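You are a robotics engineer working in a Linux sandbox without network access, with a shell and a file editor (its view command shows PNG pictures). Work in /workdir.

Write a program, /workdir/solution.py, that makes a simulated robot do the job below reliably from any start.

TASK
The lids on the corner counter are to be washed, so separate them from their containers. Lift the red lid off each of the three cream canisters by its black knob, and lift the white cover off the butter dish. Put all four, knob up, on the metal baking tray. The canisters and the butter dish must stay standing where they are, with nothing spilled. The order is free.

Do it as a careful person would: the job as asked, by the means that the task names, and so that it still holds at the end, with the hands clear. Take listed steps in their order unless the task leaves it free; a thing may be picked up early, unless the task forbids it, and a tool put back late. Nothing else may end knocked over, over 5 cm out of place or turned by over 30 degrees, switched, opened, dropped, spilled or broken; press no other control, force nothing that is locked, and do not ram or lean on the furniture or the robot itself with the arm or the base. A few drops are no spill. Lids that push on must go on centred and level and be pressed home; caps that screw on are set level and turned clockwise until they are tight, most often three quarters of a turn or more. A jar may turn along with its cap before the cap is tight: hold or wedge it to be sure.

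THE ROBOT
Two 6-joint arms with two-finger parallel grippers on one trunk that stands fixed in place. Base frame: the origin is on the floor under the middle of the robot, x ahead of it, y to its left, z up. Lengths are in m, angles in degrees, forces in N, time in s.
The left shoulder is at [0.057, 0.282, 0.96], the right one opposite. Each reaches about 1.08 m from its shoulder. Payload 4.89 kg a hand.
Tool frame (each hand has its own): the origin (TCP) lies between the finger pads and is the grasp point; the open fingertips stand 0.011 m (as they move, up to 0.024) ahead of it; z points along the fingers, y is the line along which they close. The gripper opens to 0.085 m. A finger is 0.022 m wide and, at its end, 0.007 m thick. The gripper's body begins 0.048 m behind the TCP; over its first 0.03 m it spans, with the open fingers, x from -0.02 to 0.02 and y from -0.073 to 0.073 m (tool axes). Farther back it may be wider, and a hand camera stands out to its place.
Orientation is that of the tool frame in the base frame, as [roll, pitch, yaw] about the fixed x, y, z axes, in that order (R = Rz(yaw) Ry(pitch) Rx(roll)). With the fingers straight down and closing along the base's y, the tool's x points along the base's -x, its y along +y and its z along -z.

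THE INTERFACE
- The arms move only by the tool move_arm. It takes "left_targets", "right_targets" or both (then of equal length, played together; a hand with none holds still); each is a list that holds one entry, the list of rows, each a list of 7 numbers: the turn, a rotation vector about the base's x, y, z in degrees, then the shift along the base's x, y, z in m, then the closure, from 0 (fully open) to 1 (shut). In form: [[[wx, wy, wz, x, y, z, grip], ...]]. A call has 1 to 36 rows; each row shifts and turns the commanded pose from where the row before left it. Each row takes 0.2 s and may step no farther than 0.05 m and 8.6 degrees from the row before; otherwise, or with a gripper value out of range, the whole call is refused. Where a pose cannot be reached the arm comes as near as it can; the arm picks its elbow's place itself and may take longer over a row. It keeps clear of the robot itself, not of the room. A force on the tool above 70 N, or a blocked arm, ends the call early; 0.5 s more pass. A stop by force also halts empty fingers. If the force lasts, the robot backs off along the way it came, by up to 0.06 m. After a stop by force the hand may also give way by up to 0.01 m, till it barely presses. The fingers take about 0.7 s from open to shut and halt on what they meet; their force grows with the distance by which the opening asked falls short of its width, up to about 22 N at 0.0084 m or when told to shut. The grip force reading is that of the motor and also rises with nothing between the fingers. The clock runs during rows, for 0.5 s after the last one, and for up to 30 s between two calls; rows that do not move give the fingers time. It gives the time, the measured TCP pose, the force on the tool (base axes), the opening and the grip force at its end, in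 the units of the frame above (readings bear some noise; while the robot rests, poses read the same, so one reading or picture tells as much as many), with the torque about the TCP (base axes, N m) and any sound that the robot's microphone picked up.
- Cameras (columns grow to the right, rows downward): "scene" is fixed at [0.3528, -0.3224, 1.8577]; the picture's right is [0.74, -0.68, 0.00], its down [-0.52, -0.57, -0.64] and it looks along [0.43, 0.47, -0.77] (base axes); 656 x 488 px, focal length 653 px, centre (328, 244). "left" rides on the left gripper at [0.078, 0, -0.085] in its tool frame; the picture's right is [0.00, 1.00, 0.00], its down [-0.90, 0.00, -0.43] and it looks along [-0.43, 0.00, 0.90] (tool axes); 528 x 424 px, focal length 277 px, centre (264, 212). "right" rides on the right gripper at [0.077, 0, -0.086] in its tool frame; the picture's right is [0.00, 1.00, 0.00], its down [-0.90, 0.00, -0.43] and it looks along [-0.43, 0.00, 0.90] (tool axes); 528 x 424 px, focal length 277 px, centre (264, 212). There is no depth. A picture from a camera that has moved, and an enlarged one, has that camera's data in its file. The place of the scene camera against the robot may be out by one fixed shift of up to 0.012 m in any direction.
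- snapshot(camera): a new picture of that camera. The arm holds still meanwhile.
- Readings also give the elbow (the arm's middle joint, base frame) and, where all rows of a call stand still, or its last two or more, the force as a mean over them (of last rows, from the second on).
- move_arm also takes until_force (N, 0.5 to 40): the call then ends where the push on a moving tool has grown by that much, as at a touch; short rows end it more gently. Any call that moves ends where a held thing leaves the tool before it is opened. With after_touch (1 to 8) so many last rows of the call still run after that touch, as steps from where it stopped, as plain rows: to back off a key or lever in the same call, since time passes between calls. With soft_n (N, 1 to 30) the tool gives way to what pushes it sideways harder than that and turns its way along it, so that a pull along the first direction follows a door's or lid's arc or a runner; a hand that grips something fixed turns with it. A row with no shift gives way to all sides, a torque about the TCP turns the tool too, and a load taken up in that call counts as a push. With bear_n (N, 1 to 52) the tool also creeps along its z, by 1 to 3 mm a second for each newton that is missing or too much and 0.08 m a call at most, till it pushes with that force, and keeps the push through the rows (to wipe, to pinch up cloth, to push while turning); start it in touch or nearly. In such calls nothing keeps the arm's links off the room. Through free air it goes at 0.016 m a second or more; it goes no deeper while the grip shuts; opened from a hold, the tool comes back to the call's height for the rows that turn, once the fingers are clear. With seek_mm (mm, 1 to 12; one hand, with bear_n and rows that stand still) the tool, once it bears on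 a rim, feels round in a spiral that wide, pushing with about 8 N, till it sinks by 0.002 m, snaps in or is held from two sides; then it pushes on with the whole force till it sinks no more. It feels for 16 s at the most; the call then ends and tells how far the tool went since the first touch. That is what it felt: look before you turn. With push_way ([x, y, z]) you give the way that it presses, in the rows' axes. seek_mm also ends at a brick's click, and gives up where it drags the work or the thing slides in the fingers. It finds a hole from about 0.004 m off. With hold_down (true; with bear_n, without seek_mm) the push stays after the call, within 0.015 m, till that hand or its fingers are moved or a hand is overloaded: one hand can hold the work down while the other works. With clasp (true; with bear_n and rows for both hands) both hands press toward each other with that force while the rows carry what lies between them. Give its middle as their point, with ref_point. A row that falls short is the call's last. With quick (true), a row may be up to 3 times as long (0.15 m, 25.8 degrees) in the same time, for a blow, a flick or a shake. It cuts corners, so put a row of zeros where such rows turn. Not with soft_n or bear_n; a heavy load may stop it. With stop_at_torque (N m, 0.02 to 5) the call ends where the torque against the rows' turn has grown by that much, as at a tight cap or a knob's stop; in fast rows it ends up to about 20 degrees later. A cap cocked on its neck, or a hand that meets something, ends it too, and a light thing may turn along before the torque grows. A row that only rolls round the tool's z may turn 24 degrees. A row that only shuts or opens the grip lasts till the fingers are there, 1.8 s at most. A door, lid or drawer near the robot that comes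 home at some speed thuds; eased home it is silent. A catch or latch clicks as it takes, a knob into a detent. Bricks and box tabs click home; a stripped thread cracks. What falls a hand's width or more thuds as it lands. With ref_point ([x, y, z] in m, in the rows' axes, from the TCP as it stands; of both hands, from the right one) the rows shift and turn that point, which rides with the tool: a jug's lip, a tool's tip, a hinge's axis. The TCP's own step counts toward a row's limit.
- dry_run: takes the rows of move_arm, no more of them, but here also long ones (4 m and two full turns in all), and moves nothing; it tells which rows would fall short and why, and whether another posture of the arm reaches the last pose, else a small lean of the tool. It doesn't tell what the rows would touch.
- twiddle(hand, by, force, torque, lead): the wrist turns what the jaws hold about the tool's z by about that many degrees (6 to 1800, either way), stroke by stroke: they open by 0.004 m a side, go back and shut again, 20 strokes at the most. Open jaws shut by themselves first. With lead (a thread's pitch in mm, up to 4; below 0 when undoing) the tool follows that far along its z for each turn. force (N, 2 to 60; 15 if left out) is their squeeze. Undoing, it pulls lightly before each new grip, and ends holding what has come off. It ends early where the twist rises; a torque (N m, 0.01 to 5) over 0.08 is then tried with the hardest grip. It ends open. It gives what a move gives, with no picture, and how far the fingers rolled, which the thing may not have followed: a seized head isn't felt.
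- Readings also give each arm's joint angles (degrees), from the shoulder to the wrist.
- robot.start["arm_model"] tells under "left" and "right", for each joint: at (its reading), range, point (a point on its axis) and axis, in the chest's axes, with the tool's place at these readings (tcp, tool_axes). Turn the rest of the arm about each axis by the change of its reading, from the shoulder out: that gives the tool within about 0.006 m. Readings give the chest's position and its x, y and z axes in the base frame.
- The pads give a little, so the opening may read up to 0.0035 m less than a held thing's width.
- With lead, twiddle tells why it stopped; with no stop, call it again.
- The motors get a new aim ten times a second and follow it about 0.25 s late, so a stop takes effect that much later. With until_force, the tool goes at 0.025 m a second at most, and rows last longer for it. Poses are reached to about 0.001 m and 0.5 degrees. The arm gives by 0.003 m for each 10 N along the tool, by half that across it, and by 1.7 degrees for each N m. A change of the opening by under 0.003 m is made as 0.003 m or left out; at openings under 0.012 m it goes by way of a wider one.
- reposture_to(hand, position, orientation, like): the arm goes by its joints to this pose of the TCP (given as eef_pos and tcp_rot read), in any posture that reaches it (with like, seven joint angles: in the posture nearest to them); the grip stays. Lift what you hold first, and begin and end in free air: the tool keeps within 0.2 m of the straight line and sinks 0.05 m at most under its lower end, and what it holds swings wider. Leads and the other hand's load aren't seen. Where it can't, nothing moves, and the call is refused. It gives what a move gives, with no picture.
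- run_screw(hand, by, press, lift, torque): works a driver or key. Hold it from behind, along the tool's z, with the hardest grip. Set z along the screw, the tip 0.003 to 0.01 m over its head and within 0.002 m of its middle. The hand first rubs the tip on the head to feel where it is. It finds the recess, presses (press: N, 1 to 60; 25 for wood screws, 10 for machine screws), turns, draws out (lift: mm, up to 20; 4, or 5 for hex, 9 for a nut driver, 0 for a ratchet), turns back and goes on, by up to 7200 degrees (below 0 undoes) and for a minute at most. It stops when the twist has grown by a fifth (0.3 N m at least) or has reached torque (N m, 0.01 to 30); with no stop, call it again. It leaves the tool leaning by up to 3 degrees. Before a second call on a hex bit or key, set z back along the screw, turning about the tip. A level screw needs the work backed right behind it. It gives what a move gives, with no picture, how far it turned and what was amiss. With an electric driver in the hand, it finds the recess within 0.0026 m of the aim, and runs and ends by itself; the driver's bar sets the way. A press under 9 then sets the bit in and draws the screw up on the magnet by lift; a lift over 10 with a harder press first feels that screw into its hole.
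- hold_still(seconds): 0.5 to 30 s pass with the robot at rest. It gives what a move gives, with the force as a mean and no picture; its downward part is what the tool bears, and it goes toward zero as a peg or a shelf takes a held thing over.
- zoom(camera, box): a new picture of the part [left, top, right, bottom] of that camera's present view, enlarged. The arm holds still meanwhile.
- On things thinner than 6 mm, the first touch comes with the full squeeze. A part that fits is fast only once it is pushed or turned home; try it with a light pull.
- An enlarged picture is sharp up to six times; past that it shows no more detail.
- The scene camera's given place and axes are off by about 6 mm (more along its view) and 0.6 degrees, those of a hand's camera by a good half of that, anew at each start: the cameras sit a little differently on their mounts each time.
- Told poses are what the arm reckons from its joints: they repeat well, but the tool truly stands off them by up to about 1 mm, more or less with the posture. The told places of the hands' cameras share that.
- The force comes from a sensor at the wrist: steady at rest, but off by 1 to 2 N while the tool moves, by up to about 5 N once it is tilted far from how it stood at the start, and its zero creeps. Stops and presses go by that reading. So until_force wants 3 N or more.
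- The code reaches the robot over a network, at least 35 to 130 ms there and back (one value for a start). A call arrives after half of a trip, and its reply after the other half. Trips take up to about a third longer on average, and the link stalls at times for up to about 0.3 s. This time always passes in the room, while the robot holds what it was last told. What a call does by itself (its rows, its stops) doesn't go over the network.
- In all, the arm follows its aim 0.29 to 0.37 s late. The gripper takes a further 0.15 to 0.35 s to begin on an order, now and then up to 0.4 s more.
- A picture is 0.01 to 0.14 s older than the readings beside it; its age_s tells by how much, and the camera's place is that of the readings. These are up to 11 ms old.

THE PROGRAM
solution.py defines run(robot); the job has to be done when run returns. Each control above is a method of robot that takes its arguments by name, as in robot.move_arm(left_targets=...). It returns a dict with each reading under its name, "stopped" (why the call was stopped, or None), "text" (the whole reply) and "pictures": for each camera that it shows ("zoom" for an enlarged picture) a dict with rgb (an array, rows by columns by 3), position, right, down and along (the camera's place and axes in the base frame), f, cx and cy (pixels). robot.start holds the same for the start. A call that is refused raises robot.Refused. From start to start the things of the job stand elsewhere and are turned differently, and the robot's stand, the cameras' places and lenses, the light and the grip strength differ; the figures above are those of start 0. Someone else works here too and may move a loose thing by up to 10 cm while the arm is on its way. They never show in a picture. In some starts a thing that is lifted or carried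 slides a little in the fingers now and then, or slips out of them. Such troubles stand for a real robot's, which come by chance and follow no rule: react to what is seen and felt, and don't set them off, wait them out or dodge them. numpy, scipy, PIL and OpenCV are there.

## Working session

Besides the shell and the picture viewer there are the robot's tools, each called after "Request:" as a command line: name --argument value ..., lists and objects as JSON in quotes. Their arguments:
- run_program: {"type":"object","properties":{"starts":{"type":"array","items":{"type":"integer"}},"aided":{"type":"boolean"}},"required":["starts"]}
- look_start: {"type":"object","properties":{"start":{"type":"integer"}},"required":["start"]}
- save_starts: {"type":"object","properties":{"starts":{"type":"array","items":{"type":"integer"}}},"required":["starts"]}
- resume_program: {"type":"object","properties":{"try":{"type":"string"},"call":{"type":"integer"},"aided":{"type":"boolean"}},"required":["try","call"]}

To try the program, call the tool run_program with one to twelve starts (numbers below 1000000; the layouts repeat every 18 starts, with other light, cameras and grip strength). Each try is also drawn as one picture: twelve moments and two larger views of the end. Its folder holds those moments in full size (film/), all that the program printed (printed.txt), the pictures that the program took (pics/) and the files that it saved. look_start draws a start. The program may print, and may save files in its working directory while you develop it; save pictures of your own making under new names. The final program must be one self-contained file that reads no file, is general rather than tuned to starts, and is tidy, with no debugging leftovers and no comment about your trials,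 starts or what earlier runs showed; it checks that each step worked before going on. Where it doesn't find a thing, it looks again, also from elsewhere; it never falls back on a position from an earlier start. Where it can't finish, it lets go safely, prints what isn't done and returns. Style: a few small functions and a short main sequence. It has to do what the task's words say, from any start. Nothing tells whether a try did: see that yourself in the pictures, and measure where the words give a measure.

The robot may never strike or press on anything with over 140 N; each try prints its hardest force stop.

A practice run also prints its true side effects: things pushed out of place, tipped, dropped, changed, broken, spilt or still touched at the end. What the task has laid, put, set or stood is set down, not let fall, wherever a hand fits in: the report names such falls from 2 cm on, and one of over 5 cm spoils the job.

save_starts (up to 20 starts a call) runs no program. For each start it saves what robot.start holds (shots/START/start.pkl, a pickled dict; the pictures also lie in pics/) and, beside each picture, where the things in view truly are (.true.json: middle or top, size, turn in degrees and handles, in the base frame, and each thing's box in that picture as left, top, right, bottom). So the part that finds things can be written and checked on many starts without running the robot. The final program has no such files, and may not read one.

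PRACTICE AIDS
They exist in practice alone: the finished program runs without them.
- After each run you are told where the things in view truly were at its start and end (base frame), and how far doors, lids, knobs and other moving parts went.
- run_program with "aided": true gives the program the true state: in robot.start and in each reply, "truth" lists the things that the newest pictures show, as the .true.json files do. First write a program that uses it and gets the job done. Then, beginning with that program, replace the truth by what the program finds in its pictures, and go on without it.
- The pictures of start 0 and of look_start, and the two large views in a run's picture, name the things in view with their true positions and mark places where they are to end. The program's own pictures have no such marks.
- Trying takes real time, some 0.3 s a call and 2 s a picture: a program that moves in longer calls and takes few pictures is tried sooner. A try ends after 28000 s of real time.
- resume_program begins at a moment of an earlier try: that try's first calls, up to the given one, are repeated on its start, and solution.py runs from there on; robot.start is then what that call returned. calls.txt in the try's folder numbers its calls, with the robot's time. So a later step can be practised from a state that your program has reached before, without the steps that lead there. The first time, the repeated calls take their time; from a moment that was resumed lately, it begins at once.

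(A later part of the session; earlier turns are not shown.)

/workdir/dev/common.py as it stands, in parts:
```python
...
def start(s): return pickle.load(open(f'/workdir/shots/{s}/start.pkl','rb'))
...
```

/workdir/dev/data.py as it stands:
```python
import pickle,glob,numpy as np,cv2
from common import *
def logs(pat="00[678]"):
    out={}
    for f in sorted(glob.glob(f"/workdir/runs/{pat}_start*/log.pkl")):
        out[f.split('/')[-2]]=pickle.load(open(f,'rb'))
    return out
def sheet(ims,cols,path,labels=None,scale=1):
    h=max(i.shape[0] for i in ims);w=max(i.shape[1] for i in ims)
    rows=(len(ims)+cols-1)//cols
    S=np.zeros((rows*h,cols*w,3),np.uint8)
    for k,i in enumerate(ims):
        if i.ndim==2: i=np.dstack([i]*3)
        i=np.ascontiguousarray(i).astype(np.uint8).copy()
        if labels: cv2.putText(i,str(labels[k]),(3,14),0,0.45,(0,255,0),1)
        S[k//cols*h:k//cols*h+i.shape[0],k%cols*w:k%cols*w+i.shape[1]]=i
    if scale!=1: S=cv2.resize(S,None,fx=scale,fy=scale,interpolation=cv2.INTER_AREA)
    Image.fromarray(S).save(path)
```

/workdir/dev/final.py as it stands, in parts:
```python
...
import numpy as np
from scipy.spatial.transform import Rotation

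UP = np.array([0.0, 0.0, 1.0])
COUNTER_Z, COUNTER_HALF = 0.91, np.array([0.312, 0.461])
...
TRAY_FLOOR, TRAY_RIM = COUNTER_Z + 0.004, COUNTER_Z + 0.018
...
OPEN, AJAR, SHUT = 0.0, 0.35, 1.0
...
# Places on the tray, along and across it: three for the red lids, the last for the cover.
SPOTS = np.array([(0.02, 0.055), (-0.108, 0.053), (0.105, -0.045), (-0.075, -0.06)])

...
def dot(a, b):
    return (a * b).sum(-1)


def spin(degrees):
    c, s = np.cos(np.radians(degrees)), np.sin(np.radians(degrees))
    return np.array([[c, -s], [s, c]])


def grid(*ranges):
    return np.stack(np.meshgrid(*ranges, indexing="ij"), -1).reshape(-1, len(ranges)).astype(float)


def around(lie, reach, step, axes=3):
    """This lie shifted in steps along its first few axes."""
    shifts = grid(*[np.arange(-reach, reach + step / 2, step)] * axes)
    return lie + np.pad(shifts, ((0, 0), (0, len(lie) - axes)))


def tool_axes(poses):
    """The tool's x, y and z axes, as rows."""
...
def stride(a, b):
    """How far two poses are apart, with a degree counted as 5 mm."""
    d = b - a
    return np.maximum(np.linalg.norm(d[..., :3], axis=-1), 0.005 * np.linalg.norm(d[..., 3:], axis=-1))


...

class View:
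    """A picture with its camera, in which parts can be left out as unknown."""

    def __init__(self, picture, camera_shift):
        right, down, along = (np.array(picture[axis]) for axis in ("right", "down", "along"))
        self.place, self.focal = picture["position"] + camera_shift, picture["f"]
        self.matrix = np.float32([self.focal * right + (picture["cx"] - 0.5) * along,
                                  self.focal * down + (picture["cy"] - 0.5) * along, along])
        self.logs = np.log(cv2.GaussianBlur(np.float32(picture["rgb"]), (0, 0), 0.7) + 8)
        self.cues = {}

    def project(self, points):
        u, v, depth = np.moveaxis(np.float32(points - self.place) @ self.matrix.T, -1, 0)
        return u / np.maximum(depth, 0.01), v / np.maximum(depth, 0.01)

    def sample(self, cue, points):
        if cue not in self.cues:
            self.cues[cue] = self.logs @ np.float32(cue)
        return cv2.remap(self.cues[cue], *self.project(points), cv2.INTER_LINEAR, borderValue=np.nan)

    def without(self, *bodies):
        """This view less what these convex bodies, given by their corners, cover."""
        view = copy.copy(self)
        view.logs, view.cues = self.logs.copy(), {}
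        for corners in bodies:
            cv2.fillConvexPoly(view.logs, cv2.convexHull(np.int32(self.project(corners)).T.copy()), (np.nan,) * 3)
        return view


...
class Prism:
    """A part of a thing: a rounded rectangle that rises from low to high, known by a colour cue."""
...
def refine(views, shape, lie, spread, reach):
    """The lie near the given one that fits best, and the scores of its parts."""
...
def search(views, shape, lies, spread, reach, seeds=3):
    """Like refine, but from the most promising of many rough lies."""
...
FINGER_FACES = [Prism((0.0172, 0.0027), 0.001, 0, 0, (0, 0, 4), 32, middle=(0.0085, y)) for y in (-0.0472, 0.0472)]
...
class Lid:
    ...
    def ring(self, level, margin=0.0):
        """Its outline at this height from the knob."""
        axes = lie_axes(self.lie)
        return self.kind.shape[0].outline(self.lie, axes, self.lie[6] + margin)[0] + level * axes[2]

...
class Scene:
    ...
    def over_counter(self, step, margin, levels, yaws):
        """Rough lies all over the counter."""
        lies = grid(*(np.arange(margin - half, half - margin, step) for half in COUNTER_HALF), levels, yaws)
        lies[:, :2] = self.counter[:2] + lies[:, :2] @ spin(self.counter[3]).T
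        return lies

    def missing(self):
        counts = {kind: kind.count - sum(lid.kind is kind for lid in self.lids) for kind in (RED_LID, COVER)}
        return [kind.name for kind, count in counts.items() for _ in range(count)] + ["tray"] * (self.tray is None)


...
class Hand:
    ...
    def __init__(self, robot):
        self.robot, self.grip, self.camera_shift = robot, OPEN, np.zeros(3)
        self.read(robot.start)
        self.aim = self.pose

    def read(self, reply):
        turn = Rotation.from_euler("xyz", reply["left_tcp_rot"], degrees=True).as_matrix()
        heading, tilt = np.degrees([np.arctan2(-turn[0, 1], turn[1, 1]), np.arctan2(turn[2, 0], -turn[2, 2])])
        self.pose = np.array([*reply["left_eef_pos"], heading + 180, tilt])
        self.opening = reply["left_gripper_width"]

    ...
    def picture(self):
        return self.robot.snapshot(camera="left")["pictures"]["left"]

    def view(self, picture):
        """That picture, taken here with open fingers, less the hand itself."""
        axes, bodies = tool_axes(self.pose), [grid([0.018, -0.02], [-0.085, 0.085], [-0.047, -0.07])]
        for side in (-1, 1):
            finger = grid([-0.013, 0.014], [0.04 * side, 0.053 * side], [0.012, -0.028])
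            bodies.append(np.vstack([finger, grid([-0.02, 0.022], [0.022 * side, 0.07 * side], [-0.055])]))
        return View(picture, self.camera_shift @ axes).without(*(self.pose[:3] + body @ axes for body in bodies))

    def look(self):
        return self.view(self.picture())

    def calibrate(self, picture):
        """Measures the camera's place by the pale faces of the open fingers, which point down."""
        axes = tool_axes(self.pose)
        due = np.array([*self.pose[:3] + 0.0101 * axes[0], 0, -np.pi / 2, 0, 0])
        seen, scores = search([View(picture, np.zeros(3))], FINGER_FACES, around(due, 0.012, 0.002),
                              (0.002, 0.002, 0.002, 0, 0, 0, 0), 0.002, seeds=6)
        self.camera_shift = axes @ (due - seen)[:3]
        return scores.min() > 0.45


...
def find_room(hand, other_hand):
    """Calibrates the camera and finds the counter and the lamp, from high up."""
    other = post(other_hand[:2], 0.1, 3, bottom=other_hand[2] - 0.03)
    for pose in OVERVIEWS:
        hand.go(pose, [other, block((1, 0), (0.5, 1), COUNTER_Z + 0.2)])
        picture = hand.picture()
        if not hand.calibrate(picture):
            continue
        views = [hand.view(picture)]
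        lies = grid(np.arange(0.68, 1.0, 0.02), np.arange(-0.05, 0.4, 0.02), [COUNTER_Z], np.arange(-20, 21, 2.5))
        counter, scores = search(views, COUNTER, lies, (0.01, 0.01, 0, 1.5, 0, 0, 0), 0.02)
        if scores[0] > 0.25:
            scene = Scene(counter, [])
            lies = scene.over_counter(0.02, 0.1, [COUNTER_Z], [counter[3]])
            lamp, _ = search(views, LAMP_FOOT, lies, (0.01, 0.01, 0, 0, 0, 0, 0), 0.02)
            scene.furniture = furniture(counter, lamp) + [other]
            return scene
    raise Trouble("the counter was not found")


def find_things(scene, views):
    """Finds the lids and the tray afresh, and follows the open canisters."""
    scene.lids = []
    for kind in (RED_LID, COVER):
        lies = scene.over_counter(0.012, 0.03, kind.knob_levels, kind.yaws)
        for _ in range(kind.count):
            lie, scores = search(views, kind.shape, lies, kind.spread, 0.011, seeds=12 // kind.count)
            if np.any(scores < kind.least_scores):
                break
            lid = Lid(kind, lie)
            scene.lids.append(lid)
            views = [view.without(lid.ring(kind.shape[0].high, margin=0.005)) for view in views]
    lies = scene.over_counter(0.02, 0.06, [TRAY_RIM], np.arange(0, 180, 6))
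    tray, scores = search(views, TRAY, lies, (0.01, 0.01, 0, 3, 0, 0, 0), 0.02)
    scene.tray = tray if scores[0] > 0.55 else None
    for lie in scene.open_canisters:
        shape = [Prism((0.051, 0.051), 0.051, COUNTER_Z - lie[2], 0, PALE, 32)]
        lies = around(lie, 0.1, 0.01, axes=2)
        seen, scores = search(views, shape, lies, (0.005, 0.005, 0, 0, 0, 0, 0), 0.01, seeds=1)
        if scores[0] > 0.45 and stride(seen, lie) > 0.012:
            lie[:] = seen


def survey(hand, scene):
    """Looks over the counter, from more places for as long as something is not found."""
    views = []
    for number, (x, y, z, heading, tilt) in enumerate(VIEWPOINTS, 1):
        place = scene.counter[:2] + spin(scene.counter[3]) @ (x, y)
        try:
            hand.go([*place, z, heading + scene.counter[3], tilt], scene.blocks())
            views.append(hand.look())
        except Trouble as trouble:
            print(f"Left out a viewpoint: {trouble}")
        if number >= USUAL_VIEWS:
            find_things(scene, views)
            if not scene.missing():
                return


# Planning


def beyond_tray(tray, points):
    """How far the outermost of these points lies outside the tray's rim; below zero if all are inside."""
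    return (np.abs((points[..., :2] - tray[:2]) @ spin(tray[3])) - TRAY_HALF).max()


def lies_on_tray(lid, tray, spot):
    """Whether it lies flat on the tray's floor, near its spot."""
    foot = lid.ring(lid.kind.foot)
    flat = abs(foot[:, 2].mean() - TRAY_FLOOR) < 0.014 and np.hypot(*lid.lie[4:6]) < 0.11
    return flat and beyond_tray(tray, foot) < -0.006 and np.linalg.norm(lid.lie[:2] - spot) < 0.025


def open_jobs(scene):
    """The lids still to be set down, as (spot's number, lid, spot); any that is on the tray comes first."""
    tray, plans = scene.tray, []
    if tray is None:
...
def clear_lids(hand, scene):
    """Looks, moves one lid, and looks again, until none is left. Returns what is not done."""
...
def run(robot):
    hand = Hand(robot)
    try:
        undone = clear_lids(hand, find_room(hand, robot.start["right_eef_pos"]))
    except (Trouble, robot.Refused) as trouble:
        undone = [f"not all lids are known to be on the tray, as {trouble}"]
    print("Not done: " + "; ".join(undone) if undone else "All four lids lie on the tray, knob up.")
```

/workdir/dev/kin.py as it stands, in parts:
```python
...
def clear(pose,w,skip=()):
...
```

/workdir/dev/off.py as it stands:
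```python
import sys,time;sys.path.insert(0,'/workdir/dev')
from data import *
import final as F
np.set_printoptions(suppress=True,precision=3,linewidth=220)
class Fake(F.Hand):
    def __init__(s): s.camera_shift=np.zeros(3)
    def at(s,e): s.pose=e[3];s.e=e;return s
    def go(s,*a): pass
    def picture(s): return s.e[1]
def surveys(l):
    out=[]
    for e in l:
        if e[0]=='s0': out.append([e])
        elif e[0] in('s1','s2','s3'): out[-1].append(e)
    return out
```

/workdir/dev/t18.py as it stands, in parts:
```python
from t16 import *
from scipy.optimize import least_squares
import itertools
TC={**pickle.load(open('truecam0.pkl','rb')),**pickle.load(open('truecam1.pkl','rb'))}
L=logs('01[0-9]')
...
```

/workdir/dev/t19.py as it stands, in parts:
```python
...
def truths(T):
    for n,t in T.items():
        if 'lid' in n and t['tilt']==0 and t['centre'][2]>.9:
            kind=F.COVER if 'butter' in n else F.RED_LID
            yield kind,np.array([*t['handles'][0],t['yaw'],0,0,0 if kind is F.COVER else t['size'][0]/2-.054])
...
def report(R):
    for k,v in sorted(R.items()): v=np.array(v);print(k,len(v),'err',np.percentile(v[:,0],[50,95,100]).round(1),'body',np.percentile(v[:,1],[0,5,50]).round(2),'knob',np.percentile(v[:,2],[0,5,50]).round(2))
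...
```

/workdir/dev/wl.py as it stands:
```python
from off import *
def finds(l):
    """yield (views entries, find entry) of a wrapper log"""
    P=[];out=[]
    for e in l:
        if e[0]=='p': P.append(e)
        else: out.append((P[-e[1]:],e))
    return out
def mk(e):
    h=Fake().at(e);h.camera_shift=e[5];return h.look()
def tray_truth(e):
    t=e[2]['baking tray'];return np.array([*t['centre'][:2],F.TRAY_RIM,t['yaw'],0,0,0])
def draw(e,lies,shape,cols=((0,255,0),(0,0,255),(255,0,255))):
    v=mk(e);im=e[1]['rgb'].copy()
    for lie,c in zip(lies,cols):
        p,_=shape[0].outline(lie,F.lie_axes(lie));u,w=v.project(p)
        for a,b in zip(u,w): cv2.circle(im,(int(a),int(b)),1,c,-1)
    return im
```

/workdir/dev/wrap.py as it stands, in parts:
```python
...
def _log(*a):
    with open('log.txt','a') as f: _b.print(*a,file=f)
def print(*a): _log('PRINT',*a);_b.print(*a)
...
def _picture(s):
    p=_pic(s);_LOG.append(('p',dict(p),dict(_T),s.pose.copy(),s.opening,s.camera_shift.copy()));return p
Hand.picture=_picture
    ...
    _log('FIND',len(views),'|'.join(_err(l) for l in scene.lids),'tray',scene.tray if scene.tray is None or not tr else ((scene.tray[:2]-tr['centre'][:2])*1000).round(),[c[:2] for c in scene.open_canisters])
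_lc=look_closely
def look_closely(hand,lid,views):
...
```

```bash
cd /workdir/dev && python - <<'EOF'
s=open('final.py').read()
def rep(a,b):
    global s
    assert s.count(a)==1,(s.count(a),a)
    s=s.replace(a,b)
rep('''from scipy.spatial.transform import Rotation
''','''from scipy.optimize import least_squares
from scipy.spatial.transform import Rotation
''')
rep('''class View:
    """A picture with its camera, in which parts can be left out as unknown."""

    def __init__(self, picture, camera_shift):
        right, down, along = (np.array(picture[axis]) for axis in ("right", "down", "along"))
        self.place, self.focal = picture["position"] + camera_shift, picture["f"]
''','''def turned(points, pose, turn):
    """These points turned about the TCP, by a rotation vector in degrees along the tool's axes."""
    return pose[:3] + Rotation.from_rotvec(turn @ tool_axes(pose), degrees=True).apply(points - pose[:3])


class View:
    """A picture with its camera, in which parts can be left out as unknown."""

    def __init__(self, picture, pose, shift=np.zeros(3), turn=np.zeros(3)):
        axes = np.array([picture[axis] for axis in ("right", "down", "along")])
        right, down, along = turned(pose[:3] + axes, pose, turn) - pose[:3]
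        self.place = turned(picture["position"] + shift @ tool_axes(pose), pose, turn)
        self.pose, self.focal = pose, picture["f"]
''')
rep('''        self.robot, self.grip, self.camera_shift = robot, OPEN, np.zeros(3)
''','''        self.robot, self.grip = robot, OPEN
        self.camera_shift, self.camera_turn = np.zeros(3), np.zeros(3)
''')
rep('''        return View(picture, self.camera_shift @ axes).without(*(self.pose[:3] + body @ axes for body in bodies))
''','''        view = View(picture, self.pose, self.camera_shift, self.camera_turn)
        return view.without(*(self.pose[:3] + body @ axes for body in bodies))
''')
rep("search([View(picture, np.zeros(3))], FINGER_FACES","search([View(picture, self.pose)], FINGER_FACES")
rep('''    """Looks over the counter, from more places for as long as something is not found."""''','''    """Looks over the counter, from more places for as long as something is not found. Returns the views."""''')
rep('''            if not scene.missing():
                return
''','''            if not scene.missing():
                break
    return views


def camera_turn(views, lids):
    """The turn of the camera on its mount with which the lines of sight to each lid meet best."""
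    pairs = []
    for lid in lids:
        spread = (0.004, 0.004, 0.004, lid.kind.spread[3] / 3, 0, 0, 0)
        fits = [(view, *refine([view], lid.kind.shape, lid.lie, spread, 0.005)) for view in views]
        pairs += itertools.combinations([(np.array([view.place, lie[:3] - 0.015 * UP]), view.pose)
                                         for view, lie, scores in fits if scores.min() > 0.5], 2)

    def miss(pair, turn):
        (a, b), (c, d) = (turned(line, pose, turn) for line, pose in pair)
        across = np.cross(b - a, d - c)
        return dot(c - a, across) / np.linalg.norm(across)

    return least_squares(lambda turn: [*turn, *(miss(pair, turn) / 0.002 for pair in pairs)],
                         np.zeros(3), loss="cauchy", f_scale=0.5).x
''')
rep('''    scene.tray = tray if scores[0] > 0.55 else None
''','''    on_counter = np.all(np.abs((tray[:2] - scene.counter[:2]) @ spin(scene.counter[3])) < COUNTER_HALF - 0.07)
    scene.tray = tray if on_counter and scores[0] > 0.45 else None
''')
rep('''    lies = scene.over_counter(0.02, 0.06, [TRAY_RIM], np.arange(0, 180, 6))''','''    lies = scene.over_counter(0.02, 0.08, [TRAY_RIM], np.arange(0, 180, 6))''')
rep('''        undone = clear_lids(hand, find_room(hand, robot.start["right_eef_pos"]))
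''','''        scene = find_room(hand, robot.start["right_eef_pos"])
        views = survey(hand, scene)
        hand.camera_turn = camera_turn(views, scene.lids)
        undone = clear_lids(hand, scene)
''')
open('final.py','w').write(s)
s=open('off.py').read()
s=s.replace("def __init__(s): s.camera_shift=np.zeros(3)","def __init__(s): s.camera_shift=np.zeros(3);s.camera_turn=np.zeros(3)")
open('off.py','w').write(s)
s=open('wl.py').read()
s=s.replace("def mk(e):\n    h=Fake().at(e);h.camera_shift=e[5];return h.look()","def mk(e,turn=None):\n    h=Fake().at(e);h.camera_shift=e[5]\n    if turn is not None: h.camera_turn=turn\n    return h.look()")
open('wl.py','w').write(s)
EOF
cat > t20.py <<'EOF'
from wl import *
from t19 import truths,report
L=logs('01[0-9]');R={}
for k,l in list(L.items())[int(sys.argv[1])::2]:
    P,f=finds(l)[0];V=[mk(e) for e in P];sc=F.Scene(f[3],[]);F.find_things(sc,V)
    t=time.time();w=F.camera_turn(V,sc.lids);print(k,sc.missing(),w.round(2),round(time.time()-t,1),flush=True)
    for name,turn in (('none',None),('turn',w)):
        for P,f in [x for x in finds(l) if len(x[0])==4]:
            V=[mk(e,turn) for e in P]
            for kind,t in truths(P[-1][2]):
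                lie,s=F.refine(V,kind.shape,t,kind.spread,.0055);R.setdefault((kind.name,name),[]).append((np.linalg.norm(lie[:3]-t[:3])*1000,*s))
            t=tray_truth(P[-1]);lie,s=F.refine(V,F.TRAY,t,(.01,.01,0,3,0,0,0),.01);R.setdefault(('tray',name),[]).append((np.linalg.norm(lie[:2]-t[:2])*1000,s[0],s[0]))
        for a,b,c in zip(l,l[1:],l[2:]):
            if a[0]=='find' and b[0]==c[0]=='p' and F.stride(b[3],c[3])<.06:
                kind,t=min(truths(c[2]),key=lambda x:np.linalg.norm(x[1][:3]-c[3][:3]))
                if np.linalg.norm(t[:3]-c[3][:3])>.08: continue
                V=[mk(b,turn),mk(c,turn)]
                for n in (1,2):
                    lie,s=F.refine(V[:n],kind.shape,t+[.004,-.003,.003,0,0,0,0],kind.spread,.007);R.setdefault((f'close{n} '+kind.name,name),[]).append((np.linalg.norm(lie[:3]-t[:3])*1000,*s))
pickle.dump(R,open(f'/tmp/t20_{sys.argv[1]}.pkl','wb'))
EOF
cat > t20r.py <<'EOF'
from t19 import *
A,B=(pickle.load(open(f'/tmp/t20_{i}.pkl','rb')) for i in (0,1));report({k:A[k]+B[k] for k in A})
EOF
export OMP_NUM_THREADS=1 OPENBLAS_NUM_THREADS=1; (python t20.py 0 & python t20.py 1; wait); python t20r.py
```

```text
010_start37 [] [-0.33 -0.06  0.12] 0.7
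010_start27 [] [ 0.09 -0.13  0.26] 0.8
012_start38 [] [ 0.15  0.34 -0.23] 0.7
010_start54 [] [ 0.18  0.02 -0.02] 0.9
012_start40 [] [-0.07  0.39  0.03] 0.9
012_start39 [] [-0.03  0.35 -0.08] 0.9
012_start55 [] [-0.    0.    0.01] 0.7
012_start41 [] [-0.02 -0.09  0.2 ] 0.7
013_start42 [] [-0.43  0.49  0.03] 0.6
012_start72 [] [-0.06  0.37  0.29] 0.7
013_start44 [] [0.03 0.08 0.4 ] 0.6
013_start43 [] [-0.55 -0.31 -0.44] 0.9
013_start59 [] [ 0.21  0.21 -0.01] 0.9
013_start57 [] [-0.14  0.21  0.4 ] 0.6
013_start90 [] [ 0.42 -0.13  0.05] 0.6
('close1 red lid', 'none') 55 err [3.4 6.6 8.5] body [0.75 0.81 0.82] knob [0.8  0.8  0.81]
('close1 red lid', 'turn') 55 err [3.4 6.5 8.7] body [0.75 0.81 0.82] knob [0.8  0.8  0.81]
('close1 white cover', 'none') 17 err [2.3 3.9 4.2] body [0.72 0.75 0.77] knob [0.61 0.67 0.75]
('close1 white cover', 'turn') 17 err [2.2 4.  4.1] body [0.72 0.75 0.77] knob [0.61 0.67 0.75]
('close2 red lid', 'none') 55 err [2.8 5.1 6.5] body [0.84 0.88 0.89] knob [0.87 0.87 0.88]
('close2 red lid', 'turn') 55 err [2.7 4.8 6.1] body [0.84 0.88 0.89] knob [0.87 0.87 0.88]
('close2 white cover', 'none') 17 err [2.2 3.9 4.2] body [0.76 0.8  0.83] knob [0.55 0.71 0.8 ]
('close2 white cover', 'turn') 17 err [2.1 4.8 7.8] body [0.8  0.81 0.83] knob [0.71 0.74 0.79]
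('red lid', 'none') 283 err [ 3.4  7.4 14.9] body [0.69 0.87 0.9 ] knob [0.68 0.83 0.88]
('red lid', 'turn') 283 err [ 2.9  6.6 10.1] body [0.75 0.87 0.91] knob [0.8  0.84 0.89]
('tray', 'none') 96 err [2.7 8.3 9.9] body [0.57 0.64 0.88] knob [0.57 0.64 0.88]
('tray', 'turn') 96 err [ 1.7  8.1 10.6] body [0.6  0.74 0.89] knob [0.6  0.74 0.89]
('white cover', 'none') 93 err [ 6.4 15.2 17.4] body [0.53 0.62 0.79] knob [0.5  0.54 0.76]
('white cover', 'turn') 93 err [ 4.1  9.6 10.8] body [0.7  0.73 0.81] knob [0.53 0.6  0.77]
```

```bash
cd /workdir/dev && cat > t21.py <<'EOF'
from wl import *
L=logs('01[0-9]');ims=[]
W={'010_start54':[.18,.02,-.02],'012_start72':[-.06,.37,.29],'013_start90':[.42,-.13,.05],'013_start57':[-.14,.21,.4],'013_start43':[-.55,-.31,-.44]}
for k,w in W.items():
    for P,f in [x for x in finds(L[k]) if len(x[0])==4][::2]:
        V=[mk(e,np.array(w)) for e in P];t=tray_truth(P[-1]);o=[]
        for cue in (F.PALE,):
            lie,s=F.refine(V,F.TRAY,t,(.01,.01,0,3,0,0,0),.01);o+=[((lie-t)[[0,1,3]]*[1000,1000,1]).round(1),s.round(2)]
            lie2,s=F.refine(V[-1:],F.TRAY,t,(.01,.01,0,3,0,0,0),.01);o+=[((lie2-t)[[0,1,3]]*[1000,1000,1]).round(1),s.round(2)]
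        print(k,*o)
    if k in('010_start54','013_start90'):
        im=draw(P[-1],[lie],F.TRAY);ims.append(cv2.resize(im[80:260,160:420],None,fx=2.4,fy=2.4,interpolation=cv2.INTER_CUBIC))
sheet(ims,2,'/tmp/a.png')
EOF
python t21.py
```

```text
010_start54 [-8.1 -1.8  0.6] [0.74] [-0.9 -2.3  0.9] [0.21]
010_start54 [-8.5 -1.8  0.6] [0.75] [-0.8 -2.1  0.7] [0.21]
010_start54 [-10.5  -1.5   0.8] [0.6] [-1.1 -2.2  1.1] [0.21]
012_start72 [ 0.2 -0.6  0.7] [0.78] [-0.4 -1.1  0.4] [0.71]
012_start72 [-0.  -0.7  0.6] [0.78] [-0.4 -1.   0.6] [0.71]
012_start72 [-0.2 -0.8  0.7] [0.78] [-0.7 -1.1  0.5] [0.71]
012_start72 [ 0.3 -0.5 -0.3] [0.78] [-0.4 -0.5 -0.4] [0.71]
013_start90 [-6.5 -1.1  0.9] [0.74] [-6.5 -1.5  1. ] [0.7]
013_start90 [-6.3 -1.1  0.7] [0.76] [-5.1 -1.2  0.3] [0.72]
013_start90 [-6.7 -1.2  0.6] [0.74] [-6.4 -1.9  0.9] [0.7]
013_start90 [-5.3 -1.1  0.4] [0.75] [-5.3 -1.   0.4] [0.71]
013_start57 [ 3.2  0.1 -0.1] [0.89] [ 3.8 -0.7  0. ] [0.78]
013_start57 [ 3.1  0.1 -0.2] [0.86] [ 3.3 -0.3 -0.2] [0.74]
013_start57 [ 3.5  0.3 -0. ] [0.89] [ 3.6 -0.5  0. ] [0.78]
013_start57 [ 3.5  0.4 -0. ] [0.89] [ 3.9 -0.5 -0. ] [0.77]
013_start43 [1. 1. 0.] [0.89] [ 1.  -0.4 -0. ] [0.79]
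013_start43 [1.2 0.5 0. ] [0.85] [ 0.7 -0.5  0.2] [0.75]
013_start43 [1.6 0.5 0.1] [0.89] [ 1.8 -0.  -0.2] [0.78]
013_start43 [ 1.1  0.7 -0. ] [0.89] [ 0.9  0.5 -0. ] [0.79]
```

View /tmp/a.png

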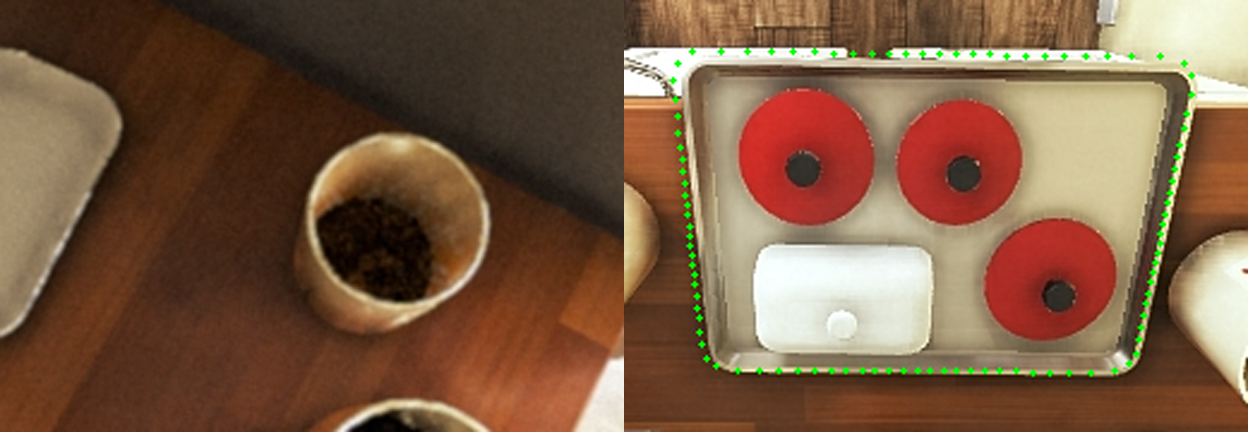

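```bash
cd /workdir/dev && sed -i 's/SPOTS = np.array(\[(0.02, 0.055), (-0.108, 0.053)/SPOTS = np.array([(0.02, 0.051), (-0.108, 0.05)/' final.py && grep -n "^SPOTS" final.py && cat > t22.py <<'EOF'
from wl import *
FM=pickle.load(open('fmounts.pkl','rb'))
E=[(k,[e for e in l if e[0]=='s0'][0],FM[k]) for k,l in {**logs('007'),**logs('008'),**logs('009')}.items()]+[(k,l[0],l[1][5]) for k,l in logs('01[0-9]').items()]
S=F.search;log=[]
def spy(v,shape,*a,**k):
    r=S(v,shape,*a,**k);log.append(r);return r
F.search=spy;R=[]
for k,e,fs in E:
    log.clear();h=Fake().at(e)
    try: sc=F.find_room(h,[.37,-.12,1.38])
    except F.Trouble as t: print(k,t,[x[1] for x in log]);continue
    y0=.18 if sc.counter[1]>.155 else .13
    R.append([*(h.camera_shift-fs)*1000,log[0][1].min(),*(sc.counter[:2]-[.837,y0])*1000,sc.counter[3],log[1][1][0],*(log[2][0][:2]-sc.counter[:2])*1000,*log[2][1]])
R=np.array(R);print(len(R),'dshift xyz, fscore, counter dx dy yaw score, lamp dx dy scores');print(R.min(0).round(2));print(np.median(R,0).round(2));print(R.max(0).round(2))
EOF
cat > t23.py <<'EOF'
from wl import *
R=[]
for k,l in logs('01[0-9]').items():
    for P,f in [x for x in finds(l) if len(x[0])==4 and len(x[1][2])][::2]:
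        V=[mk(e) for e in P]
        for lie in f[2]:
            shape=[F.Prism((0.051,0.051),0.051,F.COUNTER_Z-lie[2],0,F.PALE,32)]
            seen,s=F.search(V,shape,F.around(lie,.1,.01,axes=2),(.005,.005,0,0,0,0,0),.01,seeds=1)
            R.append((F.stride(seen,lie)*1000,s[0]))
            if R[-1][0]>12: print(k,lie[:3],seen[:2],s)
R=np.array(R);print(len(R),np.percentile(R,[0,5,50,95,100],axis=0).T)
EOF
export OMP_NUM_THREADS=1 OPENBLAS_NUM_THREADS=1; (python t22.py & python t23.py; wait)
```

```text
38:SPOTS = np.array([(0.02, 0.051), (-0.108, 0.05), (0.105, -0.045), (-0.075, -0.06)])
012_start40 [ 0.632 -0.048  1.023] [ 0.635 -0.06 ] [0.458]
013_start57 [ 0.701 -0.23   1.008] [ 0.709 -0.239] [0.374]
013_start57 [ 0.701 -0.23   1.008] [ 0.711 -0.238] [0.373]
89 [[ 0.519  0.786  2.932 10.256 12.976]
 [ 0.344  0.366  0.575  0.797  0.833]]Traceback (most recent call last):
  File "/workdir/dev/t22.py", line 3, in <module>
    E=[(k,[e for e in l if e[0]=='s0'][0],FM[k]) for k,l in {**logs('007'),**logs('008'),**logs('009')}.items()]+[(k,l[0],l[1][5]) for k,l in logs('01[0-9]').items()]
          ~~~~~~~~~~~~~~~~~~~~~~~~~~~~^^^
IndexError: list index out of range
```

```bash
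cd /workdir/dev && sed -i 's/if scores\[0\] > 0.45 and stride(seen, lie) > 0.012:/if scores[0] > 0.45 and stride(seen, lie) > 0.015:/' final.py && sed -i "s/\[e for e in l if e\[0\]=='s0'\]\[0\],FM\[k\]) for k,l in {\*\*logs('007'),\*\*logs('008'),\*\*logs('009')}.items()\]/l[0],FM[k]) for k,l in {**logs('007'),**logs('008'),**logs('009')}.items() if abs(l[0][3][3]-180)<1]/" t22.py && python t22.py
```

```text
40 dshift xyz, fscore, counter dx dy yaw score, lamp dx dy scores
[ -0.23  -0.07  -0.2    0.66  -9.86 -10.43  -0.99   0.28  80.91  28.58   0.4    0.78]
[ 0.    0.   -0.    0.79  0.94 -2.53 -0.19  0.39 86.05 32.34  0.43  0.8 ]
[ 0.16  0.13  0.24  0.81  8.58  4.83  0.59  0.44 90.59 36.18  0.47  0.81]
```

```bash
cd /workdir/dev && cat > t24.py <<'EOF'
from wl import *
FM=pickle.load(open('fmounts.pkl','rb'))
E=[(k,l[0],FM[k]) for k,l in {**logs('007'),**logs('008'),**logs('009')}.items() if abs(l[0][3][3]-180)<1]+[(k,l[0],l[1][5]) for k,l in logs('01[0-9]').items()]
R=[]
for k,e,fs in E:
    V=[mk((*e[:4],0,fs))]
    lies=F.grid(np.arange(0.68,1.0,0.02),np.arange(-0.05,0.4,0.02),[F.COUNTER_Z],np.arange(-20,21,2.5))
    c,s=F.search(V,F.COUNTER,lies,(.01,.01,0,1.5,0,0,0),.02)
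    far=(np.linalg.norm(lies[:,:2]-c[:2],axis=1)>.04)|(np.abs(lies[:,3]-c[3])>6)
    c2,s2=F.search(V,F.COUNTER,lies[far],(.004,.004,0,.7,0,0,0),.02)
    sc=F.Scene(c,[]);lies=sc.over_counter(0.02,0.1,[F.COUNTER_Z],[c[3]])
    a,sa=F.search(V,F.LAMP_FOOT,lies,(.01,.01,0,0,0,0,0),.02)
    b,sb=F.search(V,F.LAMP_FOOT,lies[np.linalg.norm(lies[:,:2]-a[:2],axis=1)>.06],(.01,.01,0,0,0,0,0),.02,seeds=6)
    R.append([s[0],s2[0],s[0]-s2[0],sa.mean(),sb.mean(),F.stride(a,b)])
    if R[-1][2]<.08: print(k,c[:4],s,c2[:4],s2)
R=np.array(R);print(np.percentile(R,[0,50,100],axis=0))
EOF
python t24.py
```

```text
[[0.284 0.186 0.091 0.598 0.188 0.031]
 [0.391 0.273 0.119 0.616 0.336 0.108]
 [0.443 0.309 0.154 0.637 0.501 0.352]]
```

```bash
cd /workdir/dev && sed -i 's/        if scores\[0\] > 0.25:/        if scores[0] > 0.2:/' final.py && python - <<'EOF'
s=open('wrap.py').read()
s=s.replace("_lc=look_closely","_ct=camera_turn\ndef camera_turn(v,l):\n    w=_ct(v,l);_log('TURN',w);_LOG.append(('turn',w));return w\n_lc=look_closely")
s=s.replace("s.camera_shift.copy()))","s.camera_shift.copy(),s.camera_turn.copy()))")
open('wrap.py','w').write(s)
s=open('wl.py').read()
s=s.replace("        else: out.append((P[-e[1]:],e))","        elif e[0]=='find': out.append((P[-e[1]:],e))")
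open('wl.py','w').write(s)
EOF
awk 'length>120{print FILENAME": "FNR": "length}' final.py; cat final.py wrap.py > ../solution.py
```

```text
(no output)
```

Request:
run_program --starts '[90,43,57,126]' --aided true

```text
start 90: the program ran to its end; ended at 241 s after 95 calls; force stops 0; side effects: none; picture: runs/014_start90/film.png
truly, at the start (base frame, m): corn lid middle [0.68, 0.5, 1.056], turned 90.0 degrees; baking tray middle [0.625, 0.231, 0.919], turned -91.0 degrees; butter dish lid middle [0.941, -0.1, 0.954], turned -86.0 degrees; coffee lid middle [0.63, -0.05, 1.046], turned 90.0 degrees; popcorn lid middle [0.7, -0.18, 1.026], turned 90.0 degrees; left fridge door middle [0.413, -0.504, 1.27], turned to 0.0 degrees (shut 0.0, open 110.0)
truly, at the end (base frame, m): corn lid middle [0.666, 0.337, 0.936], turned 90.0 degrees; baking tray middle [0.625, 0.231, 0.919], turned -91.0 degrees; butter dish lid middle [0.678, 0.157, 0.951], turned -91.0 degrees; coffee lid middle [0.568, 0.124, 0.936], turned 90.0 degrees; popcorn lid middle [0.568, 0.253, 0.936], turned 91.0 degrees; left fridge door middle [0.413, -0.504, 1.27], turned to 0.0 degrees (shut 0.0, open 110.0)
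truly, parts that move: left fridge door turns from 0 (shut) to 110 (open) degrees: 0 at the start, 0 to 0 on the way, 0 at the end; desk lamp switch turns from 0 (shut) to 50 (open) degrees: -0 at the start, -0 to -0 on the way, -0 at the end; corner right drawer slides from 0 (shut) to 345 (open) mm: 0 at the start, 0 to 0 on the way, 0 at the end; corner left drawer slides from 0 (shut) to 345 (open) mm: 0 at the start, 0 to 0 on the way, 0 at the end
All four lids lie on the tray, knob up.

start 43: the program ran to its end; ended at 245 s after 94 calls; force stops 0; side effects: none; picture: runs/014_start43/film.png
truly, at the start (base frame, m): corn lid middle [0.68, 0.5, 1.056], turned 90.0 degrees; baking tray middle [0.675, 0.22, 0.919], turned -90.0 degrees; butter dish lid middle [0.941, -0.1, 0.954], turned -86.0 degrees; coffee lid middle [0.63, -0.05, 1.046], turned 90.0 degrees; popcorn lid middle [0.7, -0.18, 1.026], turned 90.0 degrees; corn canister middle [0.68, 0.5, 0.975], turned -90.0 degrees; left fridge door middle [0.413, -0.504, 1.27], turned to 0.0 degrees (shut 0.0, open 110.0); desk lamp middle [0.925, 0.255, 1.091], turned -90.0 degrees; coffee canister middle [0.63, -0.05, 0.97], turned -90.0 degrees; desk lamp switch middle [0.865, 0.21, 0.948], turned to -0.0 degrees (shut 0.0, open 50.0)
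truly, at the end (base frame, m): corn lid middle [0.721, 0.325, 0.936], turned 89.0 degrees; baking tray middle [0.675, 0.22, 0.919], turned -90.0 degrees; butter dish lid middle [0.74, 0.146, 0.951], turned -90.0 degrees; coffee lid middle [0.627, 0.109, 0.936], turned 90.0 degrees; popcorn lid middle [0.628, 0.24, 0.936], turned 90.0 degrees; left fridge door middle [0.413, -0.504, 1.27], turned to 0.0 degrees (shut 0.0, open 110.0); coffee canister middle [0.63, -0.05, 0.97], turned -90.0 degrees
truly, parts that move: left fridge door turns from 0 (shut) to 110 (open) degrees: 0 at the start, 0 to 0 on the way, 0 at the end; desk lamp switch turns from 0 (shut) to 50 (open) degrees: -0 at the start, -0 to -0 on the way, -0 at the end; corner right drawer slides from 0 (shut) to 345 (open) mm: 0 at the start, 0 to 0 on the way, 0 at the end; corner left drawer slides from 0 (shut) to 345 (open) mm: 0 at the start, 0 to 0 on the way, 0 at the end
All four lids lie on the tray, knob up.

start 57: the program ran to its end; ended at 249 s after 94 calls; force stops 0; side effects: none; picture: runs/014_start57/film.png
truly, at the start (base frame, m): corn lid middle [0.68, 0.45, 1.056], turned 90.0 degrees; baking tray middle [0.675, 0.17, 0.919], turned -90.0 degrees; butter dish lid middle [0.941, -0.15, 0.954], turned -86.0 degrees; coffee lid middle [0.63, -0.1, 1.046], turned 90.0 degrees; popcorn lid middle [0.7, -0.23, 1.026], turned 90.0 degrees; coffee canister middle [0.63, -0.1, 0.97], turned -90.0 degrees; corn canister middle [0.68, 0.45, 0.975], turned -90.0 degrees; left fridge door middle [0.413, -0.554, 1.27], turned to 0.0 degrees (shut 0.0, open 110.0); popcorn canister middle [0.7, -0.23, 0.96], turned -90.0 degrees
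truly, at the end (base frame, m): corn lid middle [0.719, 0.275, 0.936], turned 90.0 degrees; baking tray middle [0.675, 0.17, 0.919], turned -90.0 degrees; butter dish lid middle [0.734, 0.095, 0.951], turned -90.0 degrees; coffee lid middle [0.627, 0.063, 0.936], turned 90.0 degrees; popcorn lid middle [0.623, 0.19, 0.936], turned 90.0 degrees; coffee canister middle [0.631, -0.1, 0.97], turned -90.0 degrees; left fridge door middle [0.413, -0.554, 1.27], turned to 0.0 degrees (shut 0.0, open 110.0); popcorn canister middle [0.7, -0.23, 0.96], turned -90.0 degrees
truly, parts that move: left fridge door turns from 0 (shut) to 110 (open) degrees: 0 at the start, 0 to 0 on the way, 0 at the end; desk lamp switch turns from 0 (shut) to 50 (open) degrees: -0 at the start, -0 to -0 on the way, -0 at the end; corner right drawer slides from 0 (shut) to 345 (open) mm: 0 at the start, 0 to 0 on the way, 0 at the end; corner left drawer slides from 0 (shut) to 345 (open) mm: 0 at the start, 0 to 0 on the way, 0 at the end
All four lids lie on the tray, knob up.

start 126: the program ran to its end; ended at 245 s after 94 calls; force stops 0; side effects: none; picture: runs/014_start126/film.png
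truly, at the start (base frame, m): corn lid middle [0.68, 0.5, 1.056], turned 90.0 degrees; baking tray middle [0.625, 0.231, 0.919], turned -91.0 degrees; butter dish lid middle [0.941, -0.1, 0.954], turned -86.0 degrees; coffee lid middle [0.63, -0.05, 1.046], turned 90.0 degrees; popcorn lid middle [0.7, -0.18, 1.026], turned 90.0 degrees; coffee canister middle [0.63, -0.05, 0.97], turned -90.0 degrees; corn canister middle [0.68, 0.5, 0.975], turned -90.0 degrees; left fridge door middle [0.413, -0.504, 1.27], turned to 0.0 degrees (shut 0.0, open 110.0); desk lamp middle [0.925, 0.255, 1.091], turned -90.0 degrees; popcorn canister middle [0.7, -0.18, 0.96], turned -90.0 degrees
truly, at the end (base frame, m): corn lid middle [0.676, 0.336, 0.936], turned 90.0 degrees; baking tray middle [0.625, 0.231, 0.919], turned -91.0 degrees; butter dish lid middle [0.686, 0.153, 0.951], turned -90.0 degrees; coffee lid middle [0.577, 0.123, 0.936], turned 90.0 degrees; popcorn lid middle [0.577, 0.251, 0.936], turned 90.0 degrees; coffee canister middle [0.63, -0.05, 0.97], turned -90.0 degrees; left fridge door middle [0.413, -0.504, 1.27], turned to 0.0 degrees (shut 0.0, open 110.0); popcorn canister middle [0.7, -0.18, 0.96], turned -90.0 degrees
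truly, parts that move: left fridge door turns from 0 (shut) to 110 (open) degrees: 0 at the start, 0 to 0 on the way, 0 at the end; desk lamp switch turns from 0 (shut) to 50 (open) degrees: -0 at the start, -0 to -0 on the way, -0 at the end; corner right drawer slides from 0 (shut) to 345 (open) mm: 0 at the start, 0 to 0 on the way, 0 at the end; corner left drawer slides from 0 (shut) to 345 (open) mm: 0 at the start, 0 to 0 on the way, 0 at the end
All four lids lie on the tray, knob up.
```

```bash
cd /workdir/runs && for s in 90 43 57 126; do echo == $s; grep -E "FIND|TURN|DOWN" 014_start$s/log.txt | sed 's/\[array.*//' | cut -c1-150; done
```

```text
== 90
FIND 4 cof [ 0 -1 -7] lean 1/0|cor [-1  0 -1] lean 2/0|pop [ 0 -5 -7] lean 2/0|but [ 2 -4 -6] lean 3/0 tray [-9.  3.] []
TURN [ 0.377 -0.367 -0.062]
FIND 4 cof [ 0 -1 -2] lean 0/0|pop [ 0 -1 -3] lean 3/0|cor [ 1 -1 -3] lean 2/0|but [-5  1  5] lean 1/0 tray [-6. -1.] []
  DOWN 4.7 mm, w 0.0269
FIND 4 cof [ 0  0 -2] lean 1/0|pop [ 0 -1 -1] lean 0/0|cor [ 1 -1 -3] lean 2/0|but [-4  0  4] lean 1/0 tray [-7. -0.] 
  DOWN 4.6 mm, w 0.0269
FIND 4 cof [ 1  0 -3] lean 1/0|pop [ 0 -1 -1] lean 0/0|cor [ 2  0 -4] lean 2/0|but [-5  1  5] lean 1/0 tray [-6. -0.] 
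  DOWN -4.0 mm, w 0.0269
FIND 4 cor [ 1  0 -2] lean 0/0|cof [ 1  1 -3] lean 1/0|pop [ 0 -1 -2] lean 1/0|but [-3  0  3] lean 2/0 tray [-7. -0.] 
  DOWN 3.2 mm, w 0.0232
FIND 4 cor [ 0 -1  1] lean 0/0|cof [ 1  0 -3] lean 1/0|pop [ 0 -1 -2] lean 1/0|but [-1 -1 -2] lean 2/0 tray [14. -1.] 
== 43
FIND 4 cor [  7   2 -15] lean 1/0|cof [-1 -3  0] lean 2/0|pop [ 0 -2 -3] lean 2/0|but [-1  1  6] lean 1/0 tray [-2. -4.] []
TURN [-0.462 -0.451 -0.659]
FIND 4 cof [1 2 2] lean 0/0|pop [1 3 2] lean 2/0|cor [ 2  2 -4] lean 3/0|but [-7  5  8] lean 2/0 tray [2. 1.] []
  DOWN -0.8 mm, w 0.0269
FIND 4 cof [2 2 2] lean 0/0|pop [ 3  1 -4] lean 0/0|cor [ 2  1 -2] lean 3/0|but [-9  4 10] lean 2/0 tray [3. 1.] 
  DOWN -2.3 mm, w 0.0269
FIND 4 cof [ 2  2 -2] lean 2/0|pop [ 3  0 -5] lean 0/0|cor [ 2  2 -4] lean 3/0|but [-9  5  9] lean 2/0 tray [2. 1.] 
  DOWN -0.2 mm, w 0.0269
FIND 4 cof [ 2  1 -2] lean 1/0|cor [ 3  1 -3] lean 1/0|pop [ 2  0 -3] lean 0/0|but [-8  6 10] lean 1/0 tray [2. 1.] 
  DOWN -2.0 mm, w 0.0235
FIND 4 cof [2 1 0] lean 1/0|pop [ 3  0 -2] lean 0/0|cor [ 3  0 -2] lean 0/0|but [ 1  0 -1] lean 1/0 tray [3. 0.] 
== 57
FIND 4 cof [2 2 6] lean 0/0|pop [2 5 7] lean 3/0|cor [ 3  1 -2] lean 2/0|but [-9  6 14] lean 3/0 tray [ 5. -0.] []
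TURN [-0.096  0.635  0.317]
FIND 4 cof [ 1 -1 -3] lean 1/0|pop [ 1 -1 -5] lean 3/0|cor [ 1  1 -4] lean 2/0|but [-1  1  3] lean 3/0 tray [0. 0.] []
  DOWN -1.0 mm, w 0.0272
FIND 4 pop [ 0  0 -1] lean 0/0|cof [ 1  0 -1] lean 0/0|cor [ 1  0 -4] lean 2/0|but [0 0 2] lean 3/0 tray [ 0. -0.] 
  DOWN -3.8 mm, w 0.0272
FIND 4 cof [ 1 -1 -3] lean 1/0|pop [ 0  0 -2] lean 0/0|cor [ 2  1 -6] lean 2/0|but [-1  0  2] lean 3/0 tray [ 0. -0.] 
  DOWN -3.9 mm, w 0.0272
FIND 4 cof [ 1 -1 -2] lean 0/0|pop [0 0 0] lean 0/0|cor [-1 -1 -1] lean 0/0|but [-2  1  3] lean 3/0 tray [ 0. -0.] 
  DOWN 1.5 mm, w 0.0237
FIND 4 cof [ 1  0 -2] lean 0/0|pop [ 0  0 -1] lean 0/0|cor [0 0 0] lean 0/0|but [-1  0 -1] lean 0/0 tray [ 1. -0.] 
== 126
FIND 4 cof [0 2 2] lean 1/0|pop [0 4 0] lean 3/0|cor [ 1  2 -1] lean 3/0|but [-5  3  5] lean 8/0 tray [2. 2.] []
TURN [0.176 0.133 0.233]
FIND 4 cof [1 1 1] lean 0/0|pop [-1  3  1] lean 3/0|cor [ 2  1 -2] lean 2/0|but [-7  3  7] lean 2/0 tray [2. 1.] []
  DOWN 1.2 mm, w 0.0268
FIND 4 cof [0 1 1] lean 1/0|pop [ 2  0 -3] lean 1/0|cor [ 2  1 -3] lean 2/0|but [-6  3  6] lean 1/0 tray [2. 1.] 
  DOWN -3.8 mm, w 0.0268
FIND 4 cof [ 2  0 -4] lean 0/0|pop [ 2  0 -2] lean 0/0|cor [ 2  1 -3] lean 2/0|but [-7  3  7] lean 2/0 tray [2. 1.] 
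  DOWN -2.5 mm, w 0.0268
FIND 4 cor [ 2  1 -3] lean 0/0|cof [ 2  0 -4] lean 1/0|pop [ 2  0 -2] lean 1/0|but [-8  3  7] lean 2/0 tray [2. 1.] 
  DOWN 0.4 mm, w 0.0231
FIND 4 cor [ 2  0 -2] lean 0/0|cof [ 2  0 -4] lean 0/0|pop [ 2  0 -2] lean 1/0|but [ 0  0 -2] lean 1/0 tray [2. 1.] 
```

```bash
cd /workdir/dev && cat > t25.py <<'EOF'
from wl import *
L=logs('01[0-9]');R={}
W={'010_start54':[.18,.02,-.02],'012_start72':[-.06,.37,.29],'013_start90':[.42,-.13,.05]}
items=[(k,x) for k,l in L.items() for x in finds(l)[::1 if int(k.split('start')[1])%18==0 else 5] if len(x[0])==4]
for k,(P,f) in items[int(sys.argv[1])::2]:
    A=int(k.split('start')[1])%18==0
    V=[mk(e,e[6] if len(e)>6 else np.array(W.get(k,[0,0,0.]))) for e in P];t=tray_truth(P[-1]);c=f[3];sc=F.Scene(c,[])
    from t19 import truths
    for kind,lie in truths(P[-1][2]): V=[v.without(F.Lid(kind,lie).ring(kind.shape[0].high,margin=.005)) for v in V]
    for name,x0 in (('none',None),('312',-.312),('322',-.322)):
        U=V
        if x0:
            q=F.grid([x0,-.45],[-.46,.46],[F.COUNTER_Z]);q[:,:2]=c[:2]+q[:,:2]@F.spin(c[3]).T;U=[v.without(q) for v in V]
        lies=sc.over_counter(0.02,0.08,[F.TRAY_RIM],np.arange(0,180,6))
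        b,s=F.search(U,F.TRAY,lies,(.01,.01,0,3,0,0,0),.02)
        far=(np.linalg.norm(lies[:,:2]-t[:2],axis=1)>.05)|(np.abs((lies[:,3]-t[3]+90)%180-90)>20)
        a,sf=F.search(U,F.TRAY,lies[far],(.005,.005,0,2,0,0,0),.02,seeds=2)
        R.setdefault((A,name),[]).append([*(b-t)[:2]*1000,s[0],s[0]-sf[0] if F.stride(a*[1,1,1,0,0,0,0],b*[1,1,1,0,0,0,0])>.02 else 1])
pickle.dump(R,open(f'/tmp/t25_{sys.argv[1]}.pkl','wb'))
EOF
export OMP_NUM_THREADS=1 OPENBLAS_NUM_THREADS=1; (python t25.py 0 & python t25.py 1; wait); python - <<'EOF'
import pickle,numpy as np
np.set_printoptions(suppress=True,precision=2,linewidth=200)
A,B=(pickle.load(open(f'/tmp/t25_{i}.pkl','rb')) for i in (0,1))
for k in sorted(A): v=np.array(A[k]+B[k]);print(k,len(v),'min',v.min(0),'med',np.median(v,0),'max',v.max(0))
EOF
```

```text
(False, '312') 25 min [-2.16 -3.78  0.84  0.43] med [ 0.49 -0.45  0.89  0.48] max [5.22 2.56 0.9  1.  ]
(False, '322') 25 min [-2.15 -3.79  0.83  0.44] med [ 0.59 -0.45  0.89  0.49] max [5.22 2.56 0.9  1.  ]
(False, 'none') 25 min [-2.15 -3.79  0.83  0.31] med [ 0.59 -0.45  0.89  0.35] max [5.22 2.56 0.9  1.  ]
(True, '312') 32 min [-1.2  -1.25  0.55  0.24] med [ 0.64 -0.53  0.64  0.3 ] max [2.31 2.87 0.64 0.44]
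(True, '322') 32 min [-0.88 -1.24  0.55  0.23] med [ 0.68 -0.53  0.64  0.3 ] max [3.88 2.83 0.65 0.44]
(True, 'none') 32 min [-10.86  -1.61   0.54   0.18] med [-4.42 -0.57  0.75  0.39] max [13.97  3.18  0.79  0.45]
```

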